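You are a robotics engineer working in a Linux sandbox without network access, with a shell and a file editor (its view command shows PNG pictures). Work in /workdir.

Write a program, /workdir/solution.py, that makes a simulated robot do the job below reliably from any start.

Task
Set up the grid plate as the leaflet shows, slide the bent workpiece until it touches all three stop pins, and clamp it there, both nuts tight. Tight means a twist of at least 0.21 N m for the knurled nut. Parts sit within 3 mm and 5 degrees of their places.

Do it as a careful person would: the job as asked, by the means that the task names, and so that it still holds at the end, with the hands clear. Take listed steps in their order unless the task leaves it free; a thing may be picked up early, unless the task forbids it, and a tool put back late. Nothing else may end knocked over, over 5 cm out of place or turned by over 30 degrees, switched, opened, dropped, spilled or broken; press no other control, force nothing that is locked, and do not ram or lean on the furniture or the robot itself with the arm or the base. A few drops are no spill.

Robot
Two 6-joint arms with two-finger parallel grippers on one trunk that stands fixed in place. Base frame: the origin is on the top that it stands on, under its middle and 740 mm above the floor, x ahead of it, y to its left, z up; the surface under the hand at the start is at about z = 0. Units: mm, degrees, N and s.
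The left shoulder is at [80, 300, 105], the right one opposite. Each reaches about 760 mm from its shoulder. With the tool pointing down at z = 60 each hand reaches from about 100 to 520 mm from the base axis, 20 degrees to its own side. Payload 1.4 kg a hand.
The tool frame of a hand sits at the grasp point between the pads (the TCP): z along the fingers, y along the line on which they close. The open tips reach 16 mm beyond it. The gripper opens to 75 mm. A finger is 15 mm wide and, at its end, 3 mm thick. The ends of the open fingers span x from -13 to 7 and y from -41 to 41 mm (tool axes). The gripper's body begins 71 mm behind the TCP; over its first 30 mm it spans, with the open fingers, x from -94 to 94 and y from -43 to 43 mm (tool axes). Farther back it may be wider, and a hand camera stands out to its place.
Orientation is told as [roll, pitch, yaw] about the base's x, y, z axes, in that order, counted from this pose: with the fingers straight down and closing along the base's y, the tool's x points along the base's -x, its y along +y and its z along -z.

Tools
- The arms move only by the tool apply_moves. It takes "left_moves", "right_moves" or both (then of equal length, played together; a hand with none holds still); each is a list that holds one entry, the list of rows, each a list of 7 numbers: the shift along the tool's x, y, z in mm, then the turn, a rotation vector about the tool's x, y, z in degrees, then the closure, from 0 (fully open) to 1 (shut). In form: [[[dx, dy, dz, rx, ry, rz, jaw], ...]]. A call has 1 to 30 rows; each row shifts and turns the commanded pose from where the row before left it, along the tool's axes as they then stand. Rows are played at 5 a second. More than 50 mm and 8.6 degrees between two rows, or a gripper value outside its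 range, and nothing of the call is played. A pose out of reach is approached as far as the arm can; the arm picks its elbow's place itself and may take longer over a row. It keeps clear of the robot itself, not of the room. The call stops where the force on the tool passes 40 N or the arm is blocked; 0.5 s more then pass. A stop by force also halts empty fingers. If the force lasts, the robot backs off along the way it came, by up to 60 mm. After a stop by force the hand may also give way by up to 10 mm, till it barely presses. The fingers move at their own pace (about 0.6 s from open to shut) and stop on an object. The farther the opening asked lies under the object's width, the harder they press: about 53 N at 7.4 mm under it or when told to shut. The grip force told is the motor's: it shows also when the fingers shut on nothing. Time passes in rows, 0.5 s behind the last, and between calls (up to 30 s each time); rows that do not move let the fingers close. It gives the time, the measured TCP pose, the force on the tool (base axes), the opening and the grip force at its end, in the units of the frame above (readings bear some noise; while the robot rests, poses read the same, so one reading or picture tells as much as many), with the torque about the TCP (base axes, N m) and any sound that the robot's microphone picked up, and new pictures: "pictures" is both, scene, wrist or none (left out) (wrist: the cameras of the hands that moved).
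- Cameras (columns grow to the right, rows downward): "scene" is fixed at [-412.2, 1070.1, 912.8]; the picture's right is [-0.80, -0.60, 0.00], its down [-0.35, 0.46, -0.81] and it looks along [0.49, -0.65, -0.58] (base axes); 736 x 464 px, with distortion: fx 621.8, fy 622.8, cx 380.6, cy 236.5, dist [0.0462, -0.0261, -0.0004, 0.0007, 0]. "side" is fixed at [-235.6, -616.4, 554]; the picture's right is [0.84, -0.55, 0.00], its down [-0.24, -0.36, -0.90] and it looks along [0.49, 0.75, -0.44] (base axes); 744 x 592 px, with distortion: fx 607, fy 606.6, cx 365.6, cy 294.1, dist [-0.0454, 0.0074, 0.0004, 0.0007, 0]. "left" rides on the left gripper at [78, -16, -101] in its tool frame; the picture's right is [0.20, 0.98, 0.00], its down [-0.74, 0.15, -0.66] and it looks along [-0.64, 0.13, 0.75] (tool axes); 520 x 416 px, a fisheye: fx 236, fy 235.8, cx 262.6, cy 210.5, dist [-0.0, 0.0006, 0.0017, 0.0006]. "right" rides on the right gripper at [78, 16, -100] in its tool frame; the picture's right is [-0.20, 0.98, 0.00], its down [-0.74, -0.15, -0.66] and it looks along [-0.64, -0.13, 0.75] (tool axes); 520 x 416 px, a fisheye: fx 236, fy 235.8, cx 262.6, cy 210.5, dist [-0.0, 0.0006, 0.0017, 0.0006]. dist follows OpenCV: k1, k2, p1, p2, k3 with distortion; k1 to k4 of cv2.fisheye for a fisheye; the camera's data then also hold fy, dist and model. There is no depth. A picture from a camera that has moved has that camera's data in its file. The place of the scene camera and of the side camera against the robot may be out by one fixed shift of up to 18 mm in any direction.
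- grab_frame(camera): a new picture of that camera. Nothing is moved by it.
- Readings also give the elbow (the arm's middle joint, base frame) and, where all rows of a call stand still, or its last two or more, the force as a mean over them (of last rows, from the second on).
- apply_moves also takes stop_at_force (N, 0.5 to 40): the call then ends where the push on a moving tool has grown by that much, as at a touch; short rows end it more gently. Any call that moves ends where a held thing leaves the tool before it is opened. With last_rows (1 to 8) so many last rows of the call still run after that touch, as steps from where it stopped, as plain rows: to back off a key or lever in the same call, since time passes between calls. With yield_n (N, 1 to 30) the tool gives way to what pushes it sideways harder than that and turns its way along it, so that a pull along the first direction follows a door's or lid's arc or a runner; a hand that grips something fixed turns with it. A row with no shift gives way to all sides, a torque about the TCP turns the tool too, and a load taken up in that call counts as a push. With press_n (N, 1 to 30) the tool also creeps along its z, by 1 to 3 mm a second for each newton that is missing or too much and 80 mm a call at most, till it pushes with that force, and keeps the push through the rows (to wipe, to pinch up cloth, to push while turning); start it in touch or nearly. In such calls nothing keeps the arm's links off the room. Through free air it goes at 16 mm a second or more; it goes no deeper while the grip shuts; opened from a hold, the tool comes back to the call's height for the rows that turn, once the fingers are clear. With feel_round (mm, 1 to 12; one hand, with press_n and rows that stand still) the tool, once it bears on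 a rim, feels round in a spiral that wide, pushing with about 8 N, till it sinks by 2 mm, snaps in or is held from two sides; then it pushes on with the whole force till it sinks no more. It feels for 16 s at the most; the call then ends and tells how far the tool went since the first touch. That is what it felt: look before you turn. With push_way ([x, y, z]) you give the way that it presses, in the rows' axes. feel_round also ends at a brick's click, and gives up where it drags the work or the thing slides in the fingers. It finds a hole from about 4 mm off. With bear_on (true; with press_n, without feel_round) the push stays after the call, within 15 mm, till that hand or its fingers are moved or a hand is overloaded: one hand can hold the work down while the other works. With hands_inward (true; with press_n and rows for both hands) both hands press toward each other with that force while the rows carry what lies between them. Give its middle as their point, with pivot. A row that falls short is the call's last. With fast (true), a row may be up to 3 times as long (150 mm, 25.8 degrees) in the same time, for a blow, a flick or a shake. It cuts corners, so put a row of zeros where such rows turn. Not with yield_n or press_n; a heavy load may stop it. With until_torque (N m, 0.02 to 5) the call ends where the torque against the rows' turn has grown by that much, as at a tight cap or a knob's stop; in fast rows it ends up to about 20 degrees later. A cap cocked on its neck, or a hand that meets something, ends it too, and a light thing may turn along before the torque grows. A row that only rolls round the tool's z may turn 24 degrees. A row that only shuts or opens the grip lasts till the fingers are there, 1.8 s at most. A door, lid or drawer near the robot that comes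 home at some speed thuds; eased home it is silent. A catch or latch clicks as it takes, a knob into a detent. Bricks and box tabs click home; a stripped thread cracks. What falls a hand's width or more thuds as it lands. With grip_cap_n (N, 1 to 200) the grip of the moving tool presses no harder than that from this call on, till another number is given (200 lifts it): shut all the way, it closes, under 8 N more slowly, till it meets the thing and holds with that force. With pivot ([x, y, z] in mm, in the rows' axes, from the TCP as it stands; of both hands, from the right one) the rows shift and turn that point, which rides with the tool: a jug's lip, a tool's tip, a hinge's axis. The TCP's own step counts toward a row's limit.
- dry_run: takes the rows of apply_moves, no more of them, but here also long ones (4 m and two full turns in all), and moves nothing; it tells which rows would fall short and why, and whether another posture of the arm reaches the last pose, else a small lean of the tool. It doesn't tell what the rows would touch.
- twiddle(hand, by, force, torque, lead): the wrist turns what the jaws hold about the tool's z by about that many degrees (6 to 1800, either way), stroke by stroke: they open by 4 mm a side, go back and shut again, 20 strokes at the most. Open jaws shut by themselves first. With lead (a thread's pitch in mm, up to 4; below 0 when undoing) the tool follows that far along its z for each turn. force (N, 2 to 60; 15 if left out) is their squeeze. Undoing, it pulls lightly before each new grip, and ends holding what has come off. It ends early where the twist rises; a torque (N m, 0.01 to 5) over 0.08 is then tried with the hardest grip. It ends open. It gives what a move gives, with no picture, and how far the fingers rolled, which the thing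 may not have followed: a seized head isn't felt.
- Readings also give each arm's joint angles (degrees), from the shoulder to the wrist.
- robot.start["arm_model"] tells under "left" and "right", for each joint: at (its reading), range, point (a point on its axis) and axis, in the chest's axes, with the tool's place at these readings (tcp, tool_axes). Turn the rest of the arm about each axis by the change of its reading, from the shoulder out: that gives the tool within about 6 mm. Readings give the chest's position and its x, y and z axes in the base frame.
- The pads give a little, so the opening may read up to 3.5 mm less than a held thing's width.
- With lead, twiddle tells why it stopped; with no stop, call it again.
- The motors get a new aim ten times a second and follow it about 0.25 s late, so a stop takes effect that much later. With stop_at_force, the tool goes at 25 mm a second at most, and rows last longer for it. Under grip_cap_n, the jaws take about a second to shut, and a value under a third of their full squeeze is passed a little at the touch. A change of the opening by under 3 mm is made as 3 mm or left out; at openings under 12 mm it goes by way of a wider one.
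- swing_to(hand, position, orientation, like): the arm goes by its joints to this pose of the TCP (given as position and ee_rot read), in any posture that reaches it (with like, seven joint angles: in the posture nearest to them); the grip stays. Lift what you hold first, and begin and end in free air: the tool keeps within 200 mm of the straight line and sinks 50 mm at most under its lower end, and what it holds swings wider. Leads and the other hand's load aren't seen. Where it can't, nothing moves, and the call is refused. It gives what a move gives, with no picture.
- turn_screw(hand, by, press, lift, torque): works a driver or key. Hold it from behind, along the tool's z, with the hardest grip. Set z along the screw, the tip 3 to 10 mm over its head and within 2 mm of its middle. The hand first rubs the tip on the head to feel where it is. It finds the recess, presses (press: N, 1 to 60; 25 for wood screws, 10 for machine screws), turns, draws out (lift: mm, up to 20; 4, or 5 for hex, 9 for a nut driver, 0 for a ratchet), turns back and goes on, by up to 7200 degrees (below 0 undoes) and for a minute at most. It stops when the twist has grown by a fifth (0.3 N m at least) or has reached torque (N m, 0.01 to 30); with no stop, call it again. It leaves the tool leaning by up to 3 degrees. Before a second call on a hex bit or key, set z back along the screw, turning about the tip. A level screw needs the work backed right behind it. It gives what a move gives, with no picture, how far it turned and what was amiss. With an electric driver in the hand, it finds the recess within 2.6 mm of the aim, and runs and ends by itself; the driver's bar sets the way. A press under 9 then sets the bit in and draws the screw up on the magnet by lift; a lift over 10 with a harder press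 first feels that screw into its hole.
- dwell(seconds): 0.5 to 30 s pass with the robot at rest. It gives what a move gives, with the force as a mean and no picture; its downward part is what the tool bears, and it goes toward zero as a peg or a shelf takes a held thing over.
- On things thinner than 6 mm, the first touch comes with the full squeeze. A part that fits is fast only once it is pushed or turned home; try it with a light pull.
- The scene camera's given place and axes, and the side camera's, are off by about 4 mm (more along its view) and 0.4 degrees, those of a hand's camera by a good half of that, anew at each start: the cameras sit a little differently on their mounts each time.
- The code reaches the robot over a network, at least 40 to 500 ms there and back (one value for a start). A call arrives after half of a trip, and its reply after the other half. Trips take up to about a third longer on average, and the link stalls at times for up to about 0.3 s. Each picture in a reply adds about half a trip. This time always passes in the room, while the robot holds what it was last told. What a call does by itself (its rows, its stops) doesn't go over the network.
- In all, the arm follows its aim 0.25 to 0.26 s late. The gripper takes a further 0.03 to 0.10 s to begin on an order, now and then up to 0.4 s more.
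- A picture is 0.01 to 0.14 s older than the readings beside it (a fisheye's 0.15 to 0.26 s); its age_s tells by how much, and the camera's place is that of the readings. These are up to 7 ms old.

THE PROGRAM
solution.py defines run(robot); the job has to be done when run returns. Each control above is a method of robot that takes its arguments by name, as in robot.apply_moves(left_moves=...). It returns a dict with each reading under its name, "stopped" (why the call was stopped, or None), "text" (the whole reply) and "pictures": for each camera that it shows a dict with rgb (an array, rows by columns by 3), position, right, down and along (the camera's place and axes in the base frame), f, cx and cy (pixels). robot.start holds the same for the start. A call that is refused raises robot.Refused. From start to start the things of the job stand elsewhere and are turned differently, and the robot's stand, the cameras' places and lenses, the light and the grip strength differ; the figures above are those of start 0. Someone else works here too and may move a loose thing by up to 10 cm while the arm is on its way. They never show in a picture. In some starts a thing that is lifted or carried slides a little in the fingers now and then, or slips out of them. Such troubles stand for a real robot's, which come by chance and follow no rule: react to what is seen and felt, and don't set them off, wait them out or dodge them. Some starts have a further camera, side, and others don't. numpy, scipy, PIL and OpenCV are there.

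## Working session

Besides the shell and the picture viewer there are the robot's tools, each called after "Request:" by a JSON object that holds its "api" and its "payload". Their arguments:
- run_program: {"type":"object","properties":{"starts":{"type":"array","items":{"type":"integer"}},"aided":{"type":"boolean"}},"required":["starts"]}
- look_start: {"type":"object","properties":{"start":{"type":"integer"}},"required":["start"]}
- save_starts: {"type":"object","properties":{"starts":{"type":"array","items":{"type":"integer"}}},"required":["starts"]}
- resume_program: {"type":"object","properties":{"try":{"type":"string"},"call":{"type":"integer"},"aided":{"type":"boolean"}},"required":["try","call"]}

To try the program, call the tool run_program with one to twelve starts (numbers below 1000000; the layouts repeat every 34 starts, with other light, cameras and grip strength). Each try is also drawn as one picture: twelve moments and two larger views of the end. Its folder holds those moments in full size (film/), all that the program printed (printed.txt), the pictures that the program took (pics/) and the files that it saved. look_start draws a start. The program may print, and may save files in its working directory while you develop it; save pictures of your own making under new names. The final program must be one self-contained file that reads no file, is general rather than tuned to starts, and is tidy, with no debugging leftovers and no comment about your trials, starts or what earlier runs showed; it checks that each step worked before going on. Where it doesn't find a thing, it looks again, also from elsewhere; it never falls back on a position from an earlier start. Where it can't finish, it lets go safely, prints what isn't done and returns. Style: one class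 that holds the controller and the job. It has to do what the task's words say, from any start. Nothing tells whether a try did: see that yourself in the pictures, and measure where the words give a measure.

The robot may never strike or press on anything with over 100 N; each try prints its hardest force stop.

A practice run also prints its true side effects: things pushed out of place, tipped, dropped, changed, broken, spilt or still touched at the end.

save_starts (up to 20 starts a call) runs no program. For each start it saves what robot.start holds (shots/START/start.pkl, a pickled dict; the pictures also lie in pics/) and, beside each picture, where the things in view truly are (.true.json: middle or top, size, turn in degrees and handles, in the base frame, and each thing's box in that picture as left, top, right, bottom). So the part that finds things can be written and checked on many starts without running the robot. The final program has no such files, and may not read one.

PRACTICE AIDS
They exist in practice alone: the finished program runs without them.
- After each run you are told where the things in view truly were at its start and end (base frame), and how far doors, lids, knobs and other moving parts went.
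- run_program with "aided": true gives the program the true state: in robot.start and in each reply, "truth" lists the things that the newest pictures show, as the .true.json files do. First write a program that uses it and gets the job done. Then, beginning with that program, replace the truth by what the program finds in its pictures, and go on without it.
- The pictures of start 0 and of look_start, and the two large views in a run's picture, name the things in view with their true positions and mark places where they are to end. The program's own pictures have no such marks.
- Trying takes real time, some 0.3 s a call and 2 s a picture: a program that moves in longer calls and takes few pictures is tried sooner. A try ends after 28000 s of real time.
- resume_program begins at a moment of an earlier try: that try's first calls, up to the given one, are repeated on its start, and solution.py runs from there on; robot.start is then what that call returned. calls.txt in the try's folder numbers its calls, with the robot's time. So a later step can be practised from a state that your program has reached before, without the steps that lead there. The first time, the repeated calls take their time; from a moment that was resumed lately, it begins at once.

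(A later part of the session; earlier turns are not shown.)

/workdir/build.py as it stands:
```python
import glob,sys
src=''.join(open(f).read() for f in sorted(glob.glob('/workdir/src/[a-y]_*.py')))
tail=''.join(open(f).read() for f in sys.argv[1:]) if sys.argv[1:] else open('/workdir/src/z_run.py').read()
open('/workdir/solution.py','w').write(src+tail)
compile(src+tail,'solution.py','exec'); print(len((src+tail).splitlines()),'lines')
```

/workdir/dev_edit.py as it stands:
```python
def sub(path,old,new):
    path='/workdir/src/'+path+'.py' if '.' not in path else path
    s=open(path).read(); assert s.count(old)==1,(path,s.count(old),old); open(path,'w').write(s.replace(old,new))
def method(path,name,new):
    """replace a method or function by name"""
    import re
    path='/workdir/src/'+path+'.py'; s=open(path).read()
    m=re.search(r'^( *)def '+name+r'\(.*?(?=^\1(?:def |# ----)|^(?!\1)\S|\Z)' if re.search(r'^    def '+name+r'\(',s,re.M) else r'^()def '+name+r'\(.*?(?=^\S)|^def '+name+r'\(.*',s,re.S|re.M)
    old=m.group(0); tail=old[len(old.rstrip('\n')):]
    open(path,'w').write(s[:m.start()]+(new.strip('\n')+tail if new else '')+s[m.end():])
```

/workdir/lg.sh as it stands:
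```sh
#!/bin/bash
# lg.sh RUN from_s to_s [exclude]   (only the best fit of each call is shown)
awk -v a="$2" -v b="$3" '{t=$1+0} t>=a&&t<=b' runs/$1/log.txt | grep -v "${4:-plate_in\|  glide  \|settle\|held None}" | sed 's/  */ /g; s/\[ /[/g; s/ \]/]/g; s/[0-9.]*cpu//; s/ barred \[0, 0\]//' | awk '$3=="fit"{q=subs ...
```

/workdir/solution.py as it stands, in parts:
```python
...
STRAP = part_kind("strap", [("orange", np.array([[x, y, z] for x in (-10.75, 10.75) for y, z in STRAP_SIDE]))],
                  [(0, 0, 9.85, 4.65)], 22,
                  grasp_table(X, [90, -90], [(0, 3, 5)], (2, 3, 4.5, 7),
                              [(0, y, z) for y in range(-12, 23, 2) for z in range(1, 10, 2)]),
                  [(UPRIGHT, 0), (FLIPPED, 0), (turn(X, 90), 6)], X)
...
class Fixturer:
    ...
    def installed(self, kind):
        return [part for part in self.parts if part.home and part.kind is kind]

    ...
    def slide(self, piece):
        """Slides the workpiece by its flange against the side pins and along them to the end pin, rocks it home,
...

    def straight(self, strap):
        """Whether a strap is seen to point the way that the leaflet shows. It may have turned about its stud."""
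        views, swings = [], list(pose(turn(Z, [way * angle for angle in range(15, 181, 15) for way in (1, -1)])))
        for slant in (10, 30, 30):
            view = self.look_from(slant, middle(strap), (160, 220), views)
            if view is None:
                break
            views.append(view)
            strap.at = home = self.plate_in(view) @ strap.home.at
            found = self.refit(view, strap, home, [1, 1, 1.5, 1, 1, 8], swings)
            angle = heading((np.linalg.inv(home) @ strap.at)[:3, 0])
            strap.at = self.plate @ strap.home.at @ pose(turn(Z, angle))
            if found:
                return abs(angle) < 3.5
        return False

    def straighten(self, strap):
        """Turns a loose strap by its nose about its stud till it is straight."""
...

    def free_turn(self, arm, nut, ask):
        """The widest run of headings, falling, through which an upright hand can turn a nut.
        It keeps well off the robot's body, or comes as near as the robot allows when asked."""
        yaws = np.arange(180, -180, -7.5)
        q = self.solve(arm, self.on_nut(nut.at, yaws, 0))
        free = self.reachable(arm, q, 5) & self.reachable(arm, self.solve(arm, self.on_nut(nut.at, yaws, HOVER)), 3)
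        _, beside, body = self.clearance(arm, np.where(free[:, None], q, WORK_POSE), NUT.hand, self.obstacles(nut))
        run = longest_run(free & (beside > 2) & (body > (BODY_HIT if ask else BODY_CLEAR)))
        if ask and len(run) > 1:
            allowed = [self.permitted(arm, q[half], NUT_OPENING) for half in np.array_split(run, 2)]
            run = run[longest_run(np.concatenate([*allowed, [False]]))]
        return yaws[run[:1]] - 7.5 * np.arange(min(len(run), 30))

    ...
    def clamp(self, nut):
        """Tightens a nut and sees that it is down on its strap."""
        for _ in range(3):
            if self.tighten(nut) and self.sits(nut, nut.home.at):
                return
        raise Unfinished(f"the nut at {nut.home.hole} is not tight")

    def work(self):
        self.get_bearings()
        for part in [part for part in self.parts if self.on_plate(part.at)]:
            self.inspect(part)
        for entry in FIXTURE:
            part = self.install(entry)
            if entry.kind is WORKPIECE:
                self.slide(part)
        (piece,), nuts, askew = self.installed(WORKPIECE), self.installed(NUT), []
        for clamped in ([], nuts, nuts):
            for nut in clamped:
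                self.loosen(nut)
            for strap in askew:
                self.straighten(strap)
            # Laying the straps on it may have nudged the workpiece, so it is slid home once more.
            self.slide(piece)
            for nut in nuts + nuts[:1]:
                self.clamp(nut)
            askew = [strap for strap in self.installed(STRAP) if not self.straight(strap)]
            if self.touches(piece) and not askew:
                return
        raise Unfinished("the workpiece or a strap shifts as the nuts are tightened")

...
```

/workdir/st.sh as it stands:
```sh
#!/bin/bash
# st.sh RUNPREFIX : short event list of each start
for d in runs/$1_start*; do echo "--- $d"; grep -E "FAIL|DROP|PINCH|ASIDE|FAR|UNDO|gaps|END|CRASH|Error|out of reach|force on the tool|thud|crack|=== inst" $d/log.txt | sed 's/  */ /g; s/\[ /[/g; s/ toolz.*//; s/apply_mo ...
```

```bash
cd /workdir && cp -r src tmp/src_049 && cat dev_log.py | head -150 && cat dev_run.py dev_hook.py && sed -n 1,75p src/a_geo.py
```

```text
# ---- dev logging
import pickle,time
np.set_printoptions(suppress=True,linewidth=200,precision=1)
LOG=open('log.txt','w'); F=None; VIEWS=[]
def log(*a): print(f"{getattr(F,'reply',{}).get('t',0):.0f}s #{CALLS[0]}",*a,file=LOG,flush=True)
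CALLS=[0]; CAP=[2300]
class Spy:
    def __init__(s,r): s.r=r; s.start=r.start; s.Refused=r.Refused
    def __getattr__(s,n):
        def call(**k):
            if getattr(F,'reply',{}).get('t',0)>CAP[0]: raise TimeoutError('time cap')
            CALLS[0]+=1; out=getattr(s.r,n)(**k)
            if out.get('stopped') or n not in('apply_moves','grab_frame','dry_run') or 'sound' in out['text'] or n!='dry_run' and 'short' in out['text']: log(n,'|',' '.join(l for l in out['text'].splitlines() if not l.startswith(('left_','right_','chest','t:')))[:600])
            return out
        return call
def wrap(name,after):
    old=getattr(Fixturer,name)
    def new(self,*a,**k):
        t=time.process_time(); r=old(self,*a,**k); after(self,r,time.process_time()-t,*a,**k); return r
    setattr(Fixturer,name,new)
def _look(f,v,dt,arm):
    v.n=len(VIEWS); v.t=getattr(f,'reply',{}).get('t',0)
    VIEWS.append(dict(hand=arm.name,rgb=cv2.imencode('.png',v.rgb)[1],q=v.q,slack=v.slack,width=v.width,lens=v.lens,others=[q for _,q in v.others],fits=[],errors=arm.errors,plate=f.plate,t=v.t))
wrap('look',_look)
_fo=fit_outline
def fit_outline(views,kind,at,frame,spread,reaches):
    r=_fo(views,kind,at,frame,spread,reaches); v=views[0]
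    if hasattr(v,'n'):
        VIEWS[v.n]['fits'].append((kind.name,at,r.at,r.quality,v.camera)); reaches[0]==7 or log(f'  fit v{v.n} {kind.name} q={r.quality:.2f}',r.change,'at',place(r.at,kind.middle))
    return r
wrap('plan',lambda f,r,dt,part,goal,holder=None,relay=True: (r or relay or not holder) and log('plan',part.kind.name,'held' if holder else '',r and f"{r.arm.name} cost {r.cost:.1f} stop {r.stop.name} {r.stop.at[:3,3]} axis {r.stop.at[:3,2]} toolz {r.tool[:3,2]} q {f.solve(r.arm,r.tool).round()} skew {np.degrees(np.arcsin(min(1,abs(r.tool[:3,1]@r.stop.at[:3,2 if part.kind.closing is None else 1 if part.kind is STRAP else 0])))):.0f}",'barred',[len(a.barred) for a in f.arms],f'{dt:.1f}cpu'))
wrap('grasp',lambda f,r,dt,part,step: log('grasp',r,'w',step.arm.width,part.grip is not None and part.grip[:3,3]))
wrap('plate_in',lambda f,r,dt,v: log('  plate_in',r is not f.plate and as_change(np.linalg.inv(f.plate)@r)))
def _glide(f,r,dt,arm,goal,*a,**k):
    if PECK and a[:1]==(3,) and len(PECK[-1])%2: PECK[-1].append(f.tool(arm))
    if arm.held or r: log('  glide',r or '',f.tool(arm)[:3,3]-goal[:3,3],'F',arm.force,'w',arm.width)
wrap('glide',_glide)
wrap('settle',lambda f,r,dt,arm,goal,*a,**k: (PECK and PECK[-1].append(f.tool(arm)),log('  settle',r,f.tool(arm)[:3,3]-goal[:3,3])))
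wrap('go',lambda f,r,dt,arm,goal: r or log('GO FAILED',arm.name,goal,f.joints(arm)))
def desc(g): return f"{g.kind.name} {g.score:.2f} {middle(g)} t{np.degrees(np.arccos(np.clip(g.at[2,2],-1,1))):.0f} y{heading(g.at[:3,0]):.0f}"
wrap('identify',lambda f,r,dt,views,part: log(' identify',[v.n for v in views],' | '.join(map(desc,r)),f'{dt:.1f}cpu'))
wrap('recognise',lambda f,r,dt,views,*a: log(' recognise',[v.n for v in views],' | '.join(map(desc,r)),f'{dt:.1f}cpu'))
wrap('inspect',lambda f,r,dt,part: r or log('INSPECT FAILED',desc(part)))
wrap('put',lambda f,r,dt,part,step: log('put' if r else 'PUT FAILED',step.stop.name,'grip',part.grip[:3,3]))
wrap('plan_pinch',lambda f,r,dt,part: log('PINCH',part.kind.name,r and f"{r.arm.name} cost {r.cost:.1f} w {r.width} toolz {r.tool[:3,2]} y {r.tool[:3,1]} q {f.solve(r.arm,r.tool).round()}",f'{dt:.1f}cpu'))
wrap('set_aside',lambda f,r,dt,arm: log('ASIDE',f.tool(arm)[:3,3]))
PECK=[]
_seat=Fixturer.seat
def seat(f,arm,part,tool,depth):
    PECK.append([]); r=_seat(f,arm,part,tool,depth); P=np.array(PECK.pop()); ax=turn(Z,heading(tool[:3,3]-(tool@arm.mount)[:3,3]))
    tip=lambda t:(place(t,part.grip[:3,3])-place(tool,part.grip[:3,3]))@ax
    log('SEAT' if r else 'SEAT FAILED',part.kind.name,len(P)//2,f'lean {np.degrees(np.arccos(-tool[2,2])):.0f}',' '.join(f'({tip(a)[0]:.1f},{tip(a)[1]:.1f}>{tip(b)[2]-depth:.1f})' for a,b in zip(P[0::2],P[1::2]))); return r
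Fixturer.seat=seat
wrap('plan_far',lambda f,r,dt,p: log('FAR',r and f"{r.arm.name} cost {r.cost:.1f} at {place(np.linalg.inv(p.at),r.tool[:3,3])} toolz {r.tool[:3,2]} y {r.tool[:3,1]@p.at[:3,:3]} q {f.solve(r.arm,r.tool).round()}",f'{dt:.1f}cpu'))
wrap('dropped',lambda f,r,dt,arm: r and log('DROPPED',f.tool(arm)[:3,3]))
wrap('offset',lambda f,r,dt,part,at,v: log('  offset',v.n,r))
wrap('sits',lambda f,r,dt,part,at: log('sits' if r else 'SITS FAILED',part.kind.name))
wrap('gaps',lambda f,r,dt,part,v: log('gaps',v.n,r is not None and r.round(2).tolist()))
wrap('free_turn',lambda f,r,dt,arm,nut,ask: log('free_turn',arm.name,r[:1],len(r)))
TW=[]
wrap('play',lambda f,r,dt,paths,*a,**k: TW.append((paths[0][0].q[5]-paths[0][0].aim[5],f.reply[paths[0][0].name+'_wrist_torque'][2])))
_tt=Fixturer.twist_tight
def twist_tight(f,arm,at,h,last):
    del TW[:-1]; r=_tt(f,arm,at,h,last); log('twist_tight',r,f'h {h:.1f}',' '.join(f'{a:.1f}/{b:.2f}' for a,b in TW)); return r
Fixturer.twist_tight=twist_tight
wrap('tighten',lambda f,r,dt,nut: log('tighten' if r else 'TIGHTEN FAILED'))
wrap('install',lambda f,r,dt,e: log('=== installed',e.kind.name,e.hole))
wrap('get_bearings',lambda f,r,dt: log('plate',f.plate[:3,3],heading(f.plate[:3,0]),[len(a.sightings) for a in f.arms],len(f.leaflet),len(f.rack),f'{dt:.0f}cpu'))
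def dump(f):
    pickle.dump(f.robot.start,open('start.pkl','wb')); pickle.dump(VIEWS,open('views.pkl','wb'))
    pickle.dump([vars(s) for s in f.furniture],open('furn.pkl','wb'))
    pickle.dump(dict(plate=f.plate,arms=[(a.errors,a.mount,getattr(a,'gains',None)) for a in f.arms]),open('cal.pkl','wb'))
wrap('straight',lambda f,r,dt,s: log('STRAIGHT' if r else 'ASKEW FAILED',s.home.hole,f"{heading((np.linalg.inv(f.plate)@s.at)[:3,0]):.1f}"))
def run(robot):
    global F
    F=f=Fixturer(Spy(robot)); t=time.process_time()
    try: f.run()
    except Exception:
        import traceback; log('CRASH',traceback.format_exc()); print('CRASH',traceback.format_exc()[-300:])
    finally:
        dump(f); import resource; log('END cpu',round(time.process_time()-t),'rss',resource.getrusage(0).ru_maxrss//1024,'views',len(VIEWS))
_install=Fixturer.install
def install(f,entry):
    r=_install(f,entry)
    if entry is FIXTURE[-1]:
        y=f.plate[1,3]; todo=(1,-50) if abs(y-180)<15 else (0,22) if abs(y+20)<15 else None
        if todo:
            s=f.installed(STRAP); s=[p for p in s if p.home.hole==STUDS[todo[0]]][0]; home=s.home
            s.home=Record(kind=STRAP,hole=home.hole,at=home.at@pose(turn(Z,todo[1])))
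            log('HOOK turning',home.hole,todo[1])
            try: f.straighten(s)
            except Unfinished as e: log('HOOK',e)
            s.home=home; s.at=f.plate@home.at; log('HOOK done')
    return r
Fixturer.install=install
"""Sets up fixture W-22 on the grid plate and clamps the bent workpiece in it.

Units are mm and degrees. Poses are 4x4 matrices. The world frame is the base frame as the
hand cameras see it once they are calibrated on the plate's holes; the bench top is z = 0.
"""
import re

import cv2
import numpy as np
from scipy.ndimage import map_coordinates, maximum_filter
from scipy.optimize import least_squares
from scipy.spatial.transform import Rotation

X, Y, Z = np.eye(3)
DOWN = np.diag([-1.0, 1.0, -1.0])

# The arms. Joint angles are counted alike on both sides, from the pose with the tool down.
SIDE = {"left": 1, "right": -1}
UPPER_ARM, FOREARM, WRIST_DROP = 264.0, np.array([245.0, 0, 60]), 74.0
WRIST_TO_TCP = np.array([44.0, 0, 166.3])
JOINT_LOW = np.array([-148.0, -88, -88, -178, -88, -118])
JOINT_HIGH = np.array([148.0, 118, 85, -2, 88, 118])
FRICTION = np.array([0.27, 0.43, 0.6, 0.45, 0.45, 0.48])
JOINT_SCATTER = 0.13
JOINT_PLAY = 0.2
# An arm's unknowns: joint offsets (0:6), the tool's shift at the work pose (6:9), the turn of its camera (9:12),
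# the hand's length (12), the lean of its base (13:15), its joints' sag per N m (15:19), its first joint's play (19).
ERROR_MEAN = np.array([0.0] * 12 + [0, 0, -0.6, 0.03, 0.15, 0.45, 1.0, JOINT_PLAY])
ERROR_SPREAD = np.array([1, 1, 1.2, 3, 2, 2.5] + [6.0] * 3 + [0.3] * 3 + [2, 0.4, 0.6, 0.03, 0.08, 0.2, 0.3, 0.06])
WORK_POSE = np.array([0, 15, 8, -23, 0, 0.0])
SURVEY = np.array([[5, -10, 20, -25, -35, 105], [-12, -25, 32, -8, -35, 80], [42, -10, 20, -25, -35, 100],
                   [85, -25, 30, -10, -35, 100], [50, 5, 0, -5, 25, -95], [-22, -8, 10, -12, 30, -100]], float)
PARK = np.array([60.0, 0, 10, -18, 0, 0])
TRAVEL_GAP, HOVER, LIFT, JAW_ROOM, EMPTY = 18.0, 45.0, 16.0, 16.0, 0.6
# The robot guards its own body, which is modelled only roughly here: between these gaps the robot is asked.
BODY_CLEAR, BODY_HIT, GUARD_MARGIN = 40.0, -22.0, 2.5

# The grid plate. Its frame lies on its top face at hole D3, x from column A to G, y from row 1 to 5.
PITCH, PLATE_HALF, PLATE_TOP = 40.0, np.array([148.0, 108]), 22.0
GRID = {column + str(row): np.array([PITCH * (i - 3), PITCH * (row - 3), 0])
        for i, column in enumerate("ABCDEFG") for row in range(1, 6)}
STUDS, STUD_HEIGHT, PEG_LENGTH = ("C1", "E1"), 40.5, 14.0
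HOLES = np.array([at for name, at in GRID.items() if name not in STUDS])
HOLE_DEPTH_SEEN = 0.8
CORNER_MARK = np.array([[-133.5, y, 0] for y in (68, 78, 88, 94)] + [[x, 94, 0] for x in (-124, -114, -104)])

# Colours as log(red / green) and log(blue / green), with the gripper's grey at zero.
MAT_HUE = np.array([-0.33, -0.17])


class Record:
    """Named values. Two records are equal only if they are the same one."""

    def __init__(self, **values):
        vars(self).update(values)


class Unfinished(Exception):
    """A step of the job cannot be done."""


def turn(axis, angle):
    """Rotation matrices about one axis, one for each angle."""
    a = np.radians(np.asarray(angle, float))[..., None, None]
    k = np.cross(np.eye(3), axis)
    return np.eye(3) + np.sin(a) * k + (1 - np.cos(a)) * (k @ k)


def pose(rotation=np.eye(3), position=(0, 0, 0)):
    rotation, position = np.asarray(rotation), np.asarray(position, float)
    out = np.zeros(np.broadcast_shapes(rotation.shape[:-2], position.shape[:-1]) + (4, 4))
    out[..., :3, :3], out[..., :3, 3], out[..., 3, 3] = rotation, position, 1
    return out
```

```bash
cd /workdir && cat > tmp/e38.py <<'EOF'
from dev_edit import *
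sub('h_job','    def straight(self, strap):','    def straight(self, strap, within=2.5):')
sub('h_job','return abs(angle) < 3.5','return abs(angle) < within')
sub('h_job','''    def free_turn(self, arm, nut, ask):''','''    def align(self, piece, askew):
        """Turns loose straps straight and slides the workpiece home till both are right: each may nudge the other."""
        for _ in range(3):
            for strap in askew:
                self.straighten(strap)
            self.slide(piece)
            askew = [strap for strap in self.installed(STRAP) if not self.straight(strap)]
            if not askew:
                return

    def free_turn(self, arm, nut, ask):''')
sub('h_job','''            for strap in askew:
                self.straighten(strap)
            # Laying the straps on it may have nudged the workpiece, so it is slid home once more.
            self.slide(piece)
            for nut in nuts + nuts[:1]:
                self.clamp(nut)
            askew = [strap for strap in self.installed(STRAP) if not self.straight(strap)]
''','''            self.align(piece, askew)
            for nut in nuts + nuts[:1]:
                self.clamp(nut)
            askew = [strap for strap in self.installed(STRAP) if not self.straight(strap, 3.5)]
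''')
EOF
PYTHONPATH=. python tmp/e38.py && sed -i "s/wrap('straight',lambda f,r,dt,s:/wrap('straight',lambda f,r,dt,s,*a:/" dev_log.py && python build.py dev_log.py dev_run.py && python lint.py | grep -v "unused local"; grep -c HOOK solution.py
```

```text
2353 lines
2275 lines; longest 120
0
```

Request:
{"api": "run_program", "payload": {"starts": [450,451,458,463,465,468]}}

```text
start 450: the program ran to its end; ended at 1329 s after 562 calls; force stops 0; side effects: none; picture: runs/050_start450/film.png
truly, at the start (base frame, mm): rest pad middle [440.0, 343.0, 15.0], turned 91.0 degrees; rest pad middle [192.0, 370.0, 15.0], turned 116.0 degrees; rest pad middle [434.0, 92.0, 15.0], turned 129.0 degrees; stop pin middle [410.0, 401.0, 28.0], turned -159.0 degrees; stop pin middle [235.0, 475.0, 28.0], turned -22.0 degrees; stop pin middle [136.0, 206.0, 28.0], turned -15.0 degrees; bent steel workpiece middle [472.0, -234.0, 17.0], turned -27.0 degrees; spacer sleeve middle [441.0, -76.0, 9.0], turned -119.0 degrees; clamp strap middle [282.0, -217.0, 5.0], turned 109.0 degrees; spacer sleeve middle [147.0, -232.0, 9.0], turned 5.0 degrees; clamp strap middle [366.0, -357.0, 5.0], turned 127.0 degrees; knurled nut middle [139.0, 153.0, 9.0], turned 16.0 degrees; knurled nut middle [270.0, -117.0, 9.0], turned 60.0 degrees; leaflet middle [605.0, 88.0, 133.0], turned -79.0 degrees; parts bin middle [640.0, -420.0, 63.0], turned -87.0 degrees; rubber mallet middle [680.0, 520.0, 29.0], turned -82.0 degrees
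truly, at the end (base frame, mm): rest pad middle [310.0, 120.0, 23.0], turned 46.0 degrees; rest pad middle [310.0, 40.0, 23.0], turned 116.0 degrees; rest pad middle [270.0, 80.0, 23.0], turned 109.0 degrees; stop pin middle [351.0, 40.0, 36.0], turned 154.0 degrees; stop pin middle [310.0, 161.0, 36.0], turned -146.0 degrees; stop pin middle [350.0, 120.0, 36.0], turned -61.0 degrees; bent steel workpiece middle [298.0, 83.0, 54.0], turned -90.0 degrees; spacer sleeve middle [230.0, 119.0, 31.0], turned -105.0 degrees; clamp strap middle [246.0, 41.0, 44.0], turned -90.0 degrees; spacer sleeve middle [229.0, 40.0, 31.0], turned -175.0 degrees; clamp strap middle [247.0, 121.0, 44.0], turned -90.0 degrees; knurled nut middle [230.0, 120.0, 58.0], turned 1.0 degrees; knurled nut middle [230.0, 40.0, 58.0], turned -13.0 degrees
The workpiece is clamped against its three pins and both nuts are tight.

start 451: the program ran to its end; ended at 1421 s after 657 calls; force stops 1, the hardest at 48 N; side effects: none; picture: runs/050_start451/film.png
truly, at the start (base frame, mm): rest pad middle [277.0, 362.0, 15.0], turned 53.0 degrees; rest pad middle [134.0, 297.0, 15.0], turned -146.0 degrees; rest pad middle [432.0, 219.0, 15.0], turned -7.0 degrees; stop pin middle [474.0, 308.0, 28.0], turned -95.0 degrees; stop pin middle [232.0, 420.0, 28.0], turned 150.0 degrees; stop pin middle [475.0, 515.0, 28.0], turned 111.0 degrees; bent steel workpiece middle [139.0, -86.0, 17.0], turned 82.0 degrees; spacer sleeve middle [386.0, -233.0, 9.0], turned 148.0 degrees; clamp strap middle [260.0, -41.0, 5.0], turned 101.0 degrees; spacer sleeve middle [494.0, -211.0, 9.0], turned -174.0 degrees; clamp strap middle [296.0, -105.0, 5.0], turned 169.0 degrees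; knurled nut middle [414.0, -90.0, 9.0], turned -78.0 degrees; knurled nut middle [255.0, -177.0, 9.0], turned 8.0 degrees; parts bin middle [640.0, -320.0, 63.0], turned -87.0 degrees; leaflet middle [606.0, 43.0, 133.0], turned -90.0 degrees; rubber mallet middle [680.0, 620.0, 29.0], turned -82.0 degrees
truly, at the end (base frame, mm): rest pad middle [310.0, 220.0, 23.0], turned 128.0 degrees; rest pad middle [270.0, 180.0, 23.0], turned 75.0 degrees; rest pad middle [310.0, 140.0, 23.0], turned -38.0 degrees; stop pin middle [310.0, 261.0, 36.0], turned -149.0 degrees; stop pin middle [350.0, 140.0, 36.0], turned 91.0 degrees; stop pin middle [350.0, 220.0, 36.0], turned 65.0 degrees; bent steel workpiece middle [297.0, 183.0, 54.0], turned -90.0 degrees; spacer sleeve middle [229.0, 140.0, 31.0], turned -47.0 degrees; clamp strap middle [247.0, 141.0, 44.0], turned -89.0 degrees; spacer sleeve middle [231.0, 220.0, 31.0], turned -114.0 degrees; clamp strap middle [247.0, 221.0, 44.0], turned -89.0 degrees; knurled nut middle [230.0, 220.0, 58.0], turned -2.0 degrees; knurled nut middle [230.0, 140.0, 58.0], turned 84.0 degrees
The workpiece is clamped against its three pins and both nuts are tight.

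start 458: the program ran to its end; ended at 1226 s after 603 calls; force stops 0; side effects: none; picture: runs/050_start458/film.png
truly, at the start (base frame, mm): rest pad middle [433.0, 348.0, 15.0], turned 34.0 degrees; rest pad middle [243.0, 462.0, 15.0], turned -15.0 degrees; rest pad middle [371.0, 624.0, 15.0], turned -107.0 degrees; stop pin middle [196.0, 399.0, 28.0], turned 136.0 degrees; stop pin middle [389.0, 411.0, 28.0], turned 82.0 degrees; stop pin middle [197.0, 481.0, 28.0], turned 149.0 degrees; bent steel workpiece middle [416.0, -237.0, 17.0], turned 115.0 degrees; spacer sleeve middle [169.0, 308.0, 9.0], turned -129.0 degrees; clamp strap middle [132.0, -197.0, 5.0], turned -63.0 degrees; spacer sleeve middle [276.0, -65.0, 9.0], turned 87.0 degrees; clamp strap middle [98.0, -68.0, 5.0], turned -156.0 degrees; knurled nut middle [377.0, -21.0, 9.0], turned 85.0 degrees; knurled nut middle [127.0, 87.0, 9.0], turned -73.0 degrees; leaflet middle [595.0, 166.0, 133.0], turned -82.0 degrees; parts bin middle [640.0, -320.0, 63.0], turned -87.0 degrees; rubber mallet middle [680.0, 620.0, 29.0], turned -82.0 degrees
truly, at the end (base frame, mm): rest pad middle [310.0, 220.0, 23.0], turned -57.0 degrees; rest pad middle [310.0, 140.0, 23.0], turned -45.0 degrees; rest pad middle [270.0, 180.0, 23.0], turned -136.0 degrees; stop pin middle [351.0, 140.0, 36.0], turned 135.0 degrees; stop pin middle [350.0, 220.0, 36.0], turned 53.0 degrees; stop pin middle [310.0, 261.0, 36.0], turned 11.0 degrees; bent steel workpiece middle [298.0, 183.0, 54.0], turned -90.0 degrees; spacer sleeve middle [230.0, 221.0, 31.0], turned 7.0 degrees; clamp strap middle [246.0, 141.0, 44.0], turned -90.0 degrees; spacer sleeve middle [230.0, 140.0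, 31.0], turned 116.0 degrees; clamp strap middle [247.0, 220.0, 44.0], turned -91.0 degrees; knurled nut middle [230.0, 140.0, 58.0], turned -4.0 degrees; knurled nut middle [230.0, 220.0, 58.0], turned -31.0 degrees
The workpiece is clamped against its three pins and both nuts are tight.

start 463: the program ran to its end; ended at 1124 s after 494 calls; force stops 0; side effects: none; picture: runs/050_start463/film.png
truly, at the start (base frame, mm): rest pad middle [340.0, 425.0, 15.0], turned 42.0 degrees; rest pad middle [404.0, 206.0, 15.0], turned -53.0 degrees; rest pad middle [222.0, 146.0, 15.0], turned -115.0 degrees; stop pin middle [117.0, 160.0, 28.0], turned 49.0 degrees; stop pin middle [490.0, 149.0, 28.0], turned 157.0 degrees; stop pin middle [388.0, 145.0, 28.0], turned 144.0 degrees; bent steel workpiece middle [345.0, -322.0, 17.0], turned -101.0 degrees; spacer sleeve middle [421.0, -474.0, 9.0], turned -16.0 degrees; clamp strap middle [259.0, -459.0, 5.0], turned 14.0 degrees; spacer sleeve middle [162.0, -124.0, 9.0], turned -82.0 degrees; clamp strap middle [217.0, -322.0, 5.0], turned -62.0 degrees; knurled nut middle [459.0, -44.0, 9.0], turned -122.0 degrees; knurled nut middle [491.0, -237.0, 9.0], turned 16.0 degrees; rubber mallet middle [680.0, 420.0, 29.0], turned -82.0 degrees; parts bin middle [640.0, -520.0, 63.0], turned -87.0 degrees; leaflet middle [640.0, 30.0, 133.0], turned -90.0 degrees
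truly, at the end (base frame, mm): rest pad middle [310.0, -60.0, 23.0], turned -114.0 degrees; rest pad middle [270.0, -20.0, 23.0], turned -84.0 degrees; stop pin middle [351.0, -60.0, 36.0], turned -11.0 degrees; stop pin middle [310.0, 60.0, 36.0], turned 112.0 degrees; stop pin middle [351.0, 20.0, 36.0], turned -156.0 degrees; bent steel workpiece middle [298.0, -17.0, 54.0], turned -90.0 degrees; spacer sleeve middle [230.0, -60.0, 31.0], turned 28.0 degrees; clamp strap middle [247.0, -60.0, 44.0], turned -90.0 degrees; spacer sleeve middle [230.0, 20.0, 31.0], turned -172.0 degrees; clamp strap middle [247.0, 20.0, 44.0], turned -91.0 degrees; knurled nut middle [230.0, 20.0, 58.0], turned -86.0 degrees; knurled nut middle [230.0, -60.0, 58.0], turned 81.0 degrees
The workpiece is clamped against its three pins and both nuts are tight.

start 465: the program ran to its end; ended at 1968 s after 1255 calls; force stops 0; side effects: none; picture: runs/050_start465/film.png
truly, at the start (base frame, mm): rest pad middle [108.0, 499.0, 15.0], turned -79.0 degrees; rest pad middle [154.0, 378.0, 15.0], turned 80.0 degrees; rest pad middle [491.0, 320.0, 15.0], turned 15.0 degrees; stop pin middle [467.0, 480.0, 28.0], turned -19.0 degrees; stop pin middle [172.0, 301.0, 8.0], turned 76.0 degrees; stop pin middle [183.0, 479.0, 28.0], turned -53.0 degrees; bent steel workpiece middle [325.0, -39.0, 17.0], turned 13.0 degrees; spacer sleeve middle [333.0, 51.0, 9.0], turned 94.0 degrees; clamp strap middle [127.0, 214.0, 5.0], turned 16.0 degrees; spacer sleeve middle [215.0, -202.0, 9.0], turned 7.0 degrees; clamp strap middle [400.0, 83.0, 5.0], turned -150.0 degrees; knurled nut middle [372.0, -207.0, 9.0], turned 82.0 degrees; knurled nut middle [98.0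, 140.0, 9.0], turned -20.0 degrees; leaflet middle [636.0, 277.0, 133.0], turned -94.0 degrees; parts bin middle [640.0, -220.0, 63.0], turned -87.0 degrees
truly, at the end (base frame, mm): rest pad middle [310.0, 320.0, 23.0], turned -153.0 degrees; rest pad middle [310.0, 240.0, 23.0], turned 94.0 degrees; stop pin middle [351.0, 320.0, 36.0], turned -56.0 degrees; stop pin middle [351.0, 240.0, 36.0], turned -123.0 degrees; stop pin middle [310.0, 361.0, 36.0], turned -56.0 degrees; bent steel workpiece middle [298.0, 283.0, 54.0], turned -90.0 degrees; spacer sleeve middle [229.0, 320.0, 31.0], turned 142.0 degrees; clamp strap middle [247.0, 319.0, 44.0], turned -91.0 degrees; spacer sleeve middle [230.0, 240.0, 31.0], turned 111.0 degrees; clamp strap middle [247.0, 240.0, 44.0], turned -91.0 degrees; knurled nut middle [230.0, 240.0, 58.0], turned 160.0 degrees; knurled nut middle [230.0, 320.0, 58.0], turned 37.0 degrees
The workpiece is clamped against its three pins and both nuts are tight.

start 468: the program ran to its end; ended at 1360 s after 600 calls; force stops 0; side effects: none; picture: runs/050_start468/film.png
truly, at the start (base frame, mm): rest pad middle [167.0, 149.0, 15.0], turned 28.0 degrees; rest pad middle [245.0, 353.0, 15.0], turned -173.0 degrees; rest pad middle [467.0, 332.0, 15.0], turned -85.0 degrees; stop pin middle [483.0, 287.0, 28.0], turned 114.0 degrees; stop pin middle [126.0, 48.0, 28.0], turned 47.0 degrees; stop pin middle [188.0, 483.0, 28.0], turned 17.0 degrees; bent steel workpiece middle [481.0, -268.0, 17.0], turned 11.0 degrees; spacer sleeve middle [435.0, -109.0, 9.0], turned -142.0 degrees; clamp strap middle [236.0, -103.0, 5.0], turned 55.0 degrees; spacer sleeve middle [147.0, -5.0, 9.0], turned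 -28.0 degrees; clamp strap middle [265.0, -321.0, 5.0], turned 154.0 degrees; knurled nut middle [157.0, -137.0, 9.0], turned -176.0 degrees; knurled nut middle [256.0, -227.0, 9.0], turned 162.0 degrees; parts bin middle [640.0, -420.0, 63.0], turned -87.0 degrees; rubber mallet middle [680.0, 520.0, 29.0], turned -82.0 degrees; leaflet middle [634.0, 36.0, 133.0], turned -95.0 degrees
truly, at the end (base frame, mm): rest pad middle [310.0, 40.0, 23.0], turned -2.0 degrees; rest pad middle [310.0, 120.0, 23.0], turned 158.0 degrees; stop pin middle [310.0, 161.0, 36.0], turned 56.0 degrees; stop pin middle [351.0, 120.0, 36.0], turned 92.0 degrees; stop pin middle [351.0, 40.0, 36.0], turned -58.0 degrees; bent steel workpiece middle [298.0, 83.0, 54.0], turned -90.0 degrees; spacer sleeve middle [230.0, 40.0, 31.0], turned -144.0 degrees; clamp strap middle [246.0, 121.0, 44.0], turned -89.0 degrees; spacer sleeve middle [230.0, 120.0, 31.0], turned 46.0 degrees; clamp strap middle [246.0, 40.0, 44.0], turned -91.0 degrees; knurled nut middle [230.0, 40.0, 58.0], turned 97.0 degrees; knurled nut middle [230.0, 120.0, 58.0], turned -62.0 degrees
The workpiece is clamped against its three pins and both nuts are tight.
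```

```bash
cd /workdir && N=16 ./st.sh 050 | sed 's/\[[0-9]*s [a-z]* [A-G][0-9]\] //g' | grep -v '^$' | cut -c1-200; for d in runs/050_start*; do echo "$d $(grep -E 'STRAIGHT|ASKEW' $d/log.txt | awk '{printf "%s %s %s; ",$1,$(NF-1),$NF}')"; done; grep "=== inst" runs/050_start465/log.txt
```

```text
--- runs/050_start450
468s #206 FAR right cost 2.2 at [-32.4 44. 26.7] 
578s #260 gaps 57 [-0.8, -0.36, -0.53] 
893s #423 gaps 87 [-1.02, -0.38, -0.77] 
1324s #561 gaps 98 [-1.07, -0.13, -0.32] 
1329s #562 END cpu 112 rss 337 views 99 
--- runs/050_start451
230s #85 left joints allow a turn about the tool's z of: [10.0, -70.0] stops so far: 1, the hardest at 48 N st 
296s #114 right hand out of reach, approached as far as the arm can: row 1 (row 1: the arm would meet the robo 
297s #114 GO FAILED right [83.8 24.8 15.5 -95.1 6.4 46.7] [82.4 21.2 17.1 -93.1 7.5 48. ] 
359s #164 PINCH pad left cost 8.1 w 24 
388s #178 ASIDE [147.9 485.6 76.1] 
647s #319 gaps 60 [-0.65, -0.73, -0.71] 
1013s #512 gaps 95 [-0.93, -1.02, -1.04] 
1417s #656 gaps 106 [-0.96, -0.35, -0.22] 
1421s #657 END cpu 143 rss 355 views 107 
--- runs/050_start458
483s #228 gaps 54 [-1.12, -0.64, -0.72] 
670s #357 left hand out of reach, approached as far as the arm can: row 3 (row 3: the arm would meet the robot 
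671s #358 left hand out of reach, approached as far as the arm can: row 1 (row 1: the arm would meet the robot 
674s #358 GO FAILED left [73.7 30.5 15.2 -8.9 -8.8 13.8] [-67.9 52.6 -23.6 -30.7 -38.6 96.1] 
674s #359 left hand out of reach, approached as far as the arm can: row 1 (row 1: the arm would meet the robot 
675s #359 glide out of reach [-0. -0. -29.9] F [-0.9 3.1 -1.6] w 21.3 
675s #360 PUT FAILED None grip [-0.3 0.1 22.4] 
806s #446 gaps 86 [-1.2, -0.73, -1.01] 
1222s #602 gaps 97 [-1.35, -0.07, -0.22] 
1226s #603 END cpu 127 rss 343 views 98 
--- runs/050_start463
454s #201 gaps 50 [-0.21, -0.86, -1.18] 
717s #344 gaps 78 [-0.5, -0.84, -0.82] 
1114s #492 gaps 89 [-0.6, -0.85, -0.89] 
1124s #494 END cpu 98 rss 366 views 90 
--- runs/050_start465
260s #102 PUT FAILED D2 grip [-2.8 0.3 31.6] 
570s #488 PINCH pin None 17.6cpu 
739s #643 PINCH pin left cost 9.0 w 19 
752s #651 PUT FAILED None grip [-36.7 0.6 21.1] 
762s #658 ASIDE [131.8 503.6 64.5] 
879s #719 gaps 59 [-1.09, -1.03, -0.5] 
932s #750 INSPECT FAILED sleeve 0.41 [540.4 614.5 8.5] t0 y0 
944s #754 PINCH sleeve left cost 9.3 w 19 
1181s #873 GO FAILED left [6. -11.3 30.1 -17.9 -0.1 -5.7] [-61.3 -15.4 28.8 -20.2 -1.3 -50.7] 
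1183s #875 PUT FAILED C1 grip [0.7 -0. 22.7] 
1188s #877 DROPPED [181.2 139.2 191.5] 
1408s #1001 gaps 109 [-0.95, -0.66, -0.73] 
1411s #1003 ASKEW FAILED C1 -2.7 
1459s #1035 gaps 116 [-1.04, -1.13, -1.07] 
1461s #1037 ASKEW FAILED C1 -2.7 
--- runs/050_start468
477s #209 FAR right cost 1.7 at [-32.4 44. 26.7] 
586s #260 gaps 68 [-0.87, -0.56, -1.03] 
923s #457 gaps 96 [-1.08, -0.87, -1.07] 
1355s #599 gaps 107 [-1.19, -0.74, -0.72] 
1360s #600 END cpu 109 rss 338 views 108 
runs/050_start450 897s C1 0.3; 902s E1 0.3; 1319s C1 0.1; 1322s E1 0.3; 
runs/050_start451 1015s C1 1.0; 1019s E1 1.2; 1412s C1 0.3; 1415s E1 0.8; 
runs/050_start458 808s C1 -1.1; 811s E1 0.3; 1217s C1 -1.3; 1220s E1 0.5; 
runs/050_start463 722s C1 -0.9; 725s E1 -0.0; 1109s C1 -0.4; 1112s E1 -0.2; 
runs/050_start465 1411s C1 -2.7; 1414s E1 -2.0; 1429s C1 -1.7; 1461s C1 -2.7; 1464s E1 -2.0; 1480s C1 -1.1; 1511s C1 -0.8; 1514s E1 -1.3; 1957s C1 -1.4; 1960s E1 -1.4; 
runs/050_start468 927s C1 0.9; 929s E1 -0.0; 1350s C1 0.6; 1352s E1 -0.5; 
201s #73 === installed pad C3
242s #92 === installed pad E3
290s #125 === installed pad D2
599s #507 === installed pin B3
632s #528 === installed pin C4
801s #679 === installed pin E4
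844s #699 === installed workpiece D3
916s #744 === installed sleeve C1
1022s #788 === installed sleeve E1
1116s #834 === installed strap C1
1156s #858 === installed strap E1
1302s #938 === installed nut C1
1380s #982 === installed nut E1
```

```bash
cd /workdir && W=330 ./lg.sh 050_start451 205 300 | head -50; echo ======; W=200 ./lg.sh 050_start465 290 760 | grep -v "fit v" | head -70
```

```text
221s #79 plan pad left cost 33.3 stop None [127.4 300.9 29.1] axis [0. -0. -1.] toolz [-0.4 -0.4 -0.8] q [31. 12. 49. -23. -8. 11.] skew 0 
226s #81 fit v25 pad q=1.00 [3.4 -5.7 -1.2 0.1 0.2 0. -0.2] at [130.9 295.1 6.4]
230s #85 apply_moves | left joints allow a turn about the tool's z of: [10.0, -70.0] stops so far: 1, the hardest at 48 N stopped in row 1 (left hand): the force on the tool passed its limit at 48 N (the readings are from after the stop); the commanded pose is now the measured one
233s #86 grasp False w 42.0 False
236s #88 identify [26] pad 0.78 [428.5 219.1 21.5] t0 y-0 | pad 0.68 [434.8 222.2 12.8] t90 y-168 
242s #90 identify [26, 27] pad 0.79 [428.5 219.1 21.5] t0 y-0 | pad 0.59 [434.8 222.2 12.8] t90 y-168 
242s #90 plan pad left cost 7.3 stop None [428.6 219.1 0.] axis [-0. 0. 1.] toolz [0. -0. -1.] q [-10. 37. -13. -24. 0. 10.] skew 0 
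253s #92 fit v28 pad q=0.83 [-0.1 -0.3 -0.7 0. -0. 0. -0.2] at [428.5 218.7 20.8]
258s #95 grasp True w 24.4 [0.7 -0. 33.]
260s #96 plan pad held left cost 0.0 stop E3 [306.5 139.6 8.] axis [0. 0. 1.] toolz [-0. 0. -1.] q [-31. 19. 13. -31. -0. 1.] skew 0 
262s #98 fit v29 pad q=0.96 [-0.3 0.1 -1.1 -0.2 1. -0. 0.2] at [306.7 140.3 61.7]
271s #105 SEAT pad 1 lean 1 (0.1,0.9>-10.6)
271s #105 put E3 grip [0.9 0.2 31.9]
274s #108 fit v30 pad q=0.85 [-0.3 -0.3 -0.2 -0.1 0. -0. -0.] at [306.2 140. 30.3]
274s #108 offset 30 [0.3 -0.3 -0.2 -0. -0.1 -0.]
274s #108 sits pad
274s #108 === installed pad E3
288s #112 identify [31] pad 0.78 [130.7 295.6 7.5] t180 y180 | pad 0.73 [126.8 291.3 12.8] t90 y43 
296s #114 apply_moves | right hand out of reach, approached as far as the arm can: row 1 (row 1: the arm would meet the robot's body; short by 9.0 mm and 0.0 degrees) right joints allow a turn about the tool's z of: [170.0, -70.0] stops so far: 1, the hardest at 48 N
297s #114 GO FAILED right [83.8 24.8 15.5 -95.1 6.4 46.7] [82.4 21.2 17.1 -93.1 7.5 48.]
299s #116 identify [31, 32] pad 0.78 [130.7 295.6 7.5] t180 y180 | pad 0.61 [126.8 291.3 12.8] t90 y42 
======
290s #125 offset 35 [0.3 0. -0.2 -0.3 -0. 0.]
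290s #125 sits pad
290s #125 === installed pad D2
293s #127 identify [36] pin 0.82 [165.6 304.2 7.9] t90 y177 | pin 0.53 [178.5 300.9 7.9] t90 y169 
306s #144 plan pin None barred [16, 0] 
570s #488 PINCH pin None 
572s #490 identify [37] pin 0.83 [182.7 480.8 35.] t0 y0 | pin 0.55 [204.2 489. 7.9] t90 y-78 
572s #490 plan pin left cost 4.8 stop None [182.7 480.7 0.] axis [-0. 0. 1.] toolz [0. -0. -1.] q [56. 2. 32. -33. 1. 4.] skew 0 barred [216, 0] 
583s #495 grasp True w 14.8 [-0.3 -0. 39.9]
585s #496 plan pin held left cost 0.2 stop B3 [309.2 360.6 8.] axis [0. 0. 1.] toolz [0. 0. -1.] q [20. 7. 25. -31. 0. 40.] skew 0 barred [216, 0] 
595s #504 SEAT pin 1 lean 0 (-0.4,0.1>-11.9)
595s #504 put B3 grip [-1.1 -0.1 39.7]
599s #507 offset 40 [0.3 0. 0. 0.3 -0.1 0.]
599s #507 sits pin
599s #507 === installed pin B3
603s #509 identify [41] pin 0.83 [466.7 480.9 35.] t0 y-0 | pin 0.55 [480.9 506. 7.9] t90 y-119 
603s #509 plan pin left cost 5.1 stop None [466.7 481. 0.] axis [-0. -0. 1.] toolz [0.2 0.1 -1.] q [24. 37. -14. -37. 2. 6.] skew 0 barred [216, 0] 
613s #514 grasp True w 14.8 [6.9 -0. 36.1]
615s #515 plan pin held left cost 0.2 stop C4 [349.3 320.7 8.] axis [0. 0. 1.] toolz [0.3 0. -1.] q [5. 3. 30. -47. -1. -4.] skew 0 barred [216, 0] 
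628s #525 SEAT pin 2 lean 13 (-0.0,-0.2>3.1) (0.0,1.1>-10.1)
628s #525 put C4 grip [11. -1.1 39.9]
632s #528 offset 44 [0.4 0. 0.3 0.1 -0.5 0.]
632s #528 sits pin
632s #528 === installed pin C4
637s #530 identify [45] pin 0.83 [164.5 303.6 7.9] t90 y177 | pin 0.56 [177.3 299.5 7.9] t90 y-151 
637s #530 plan pin None barred [216, 0] 
739s #643 PINCH pin left cost 9.0 w 19 toolz [-0.1 -0.2 -1.] y [0.7 0.6 -0.2] q [6. -22. 55. -27. -13. -56.] 
747s #648 grasp True w 14.8 [-32.5 1.3 16.1]
748s #649 plan pin held left cost 3.4 stop None [157.5 469.7 7.8] axis [-0.5 0.9 0.] toolz [-0.2 -0.1 -1.] q [52. 1. 39. -26. 6. -113.] skew 2 barred [279, 0] 
752s #651 PUT FAILED None grip [-36.7 0.6 21.1]
752s #651 plan pin held left cost 2.3 stop None [170.3 482.5 7.8] axis [-0.9 0.5 0.] toolz [0.1 -0.1 -1.] q [65. -8. 45. -35. -9. -96.] skew 1 barred [279, 0] 
759s #656 put None grip [-37. 0.3 21.5]
```

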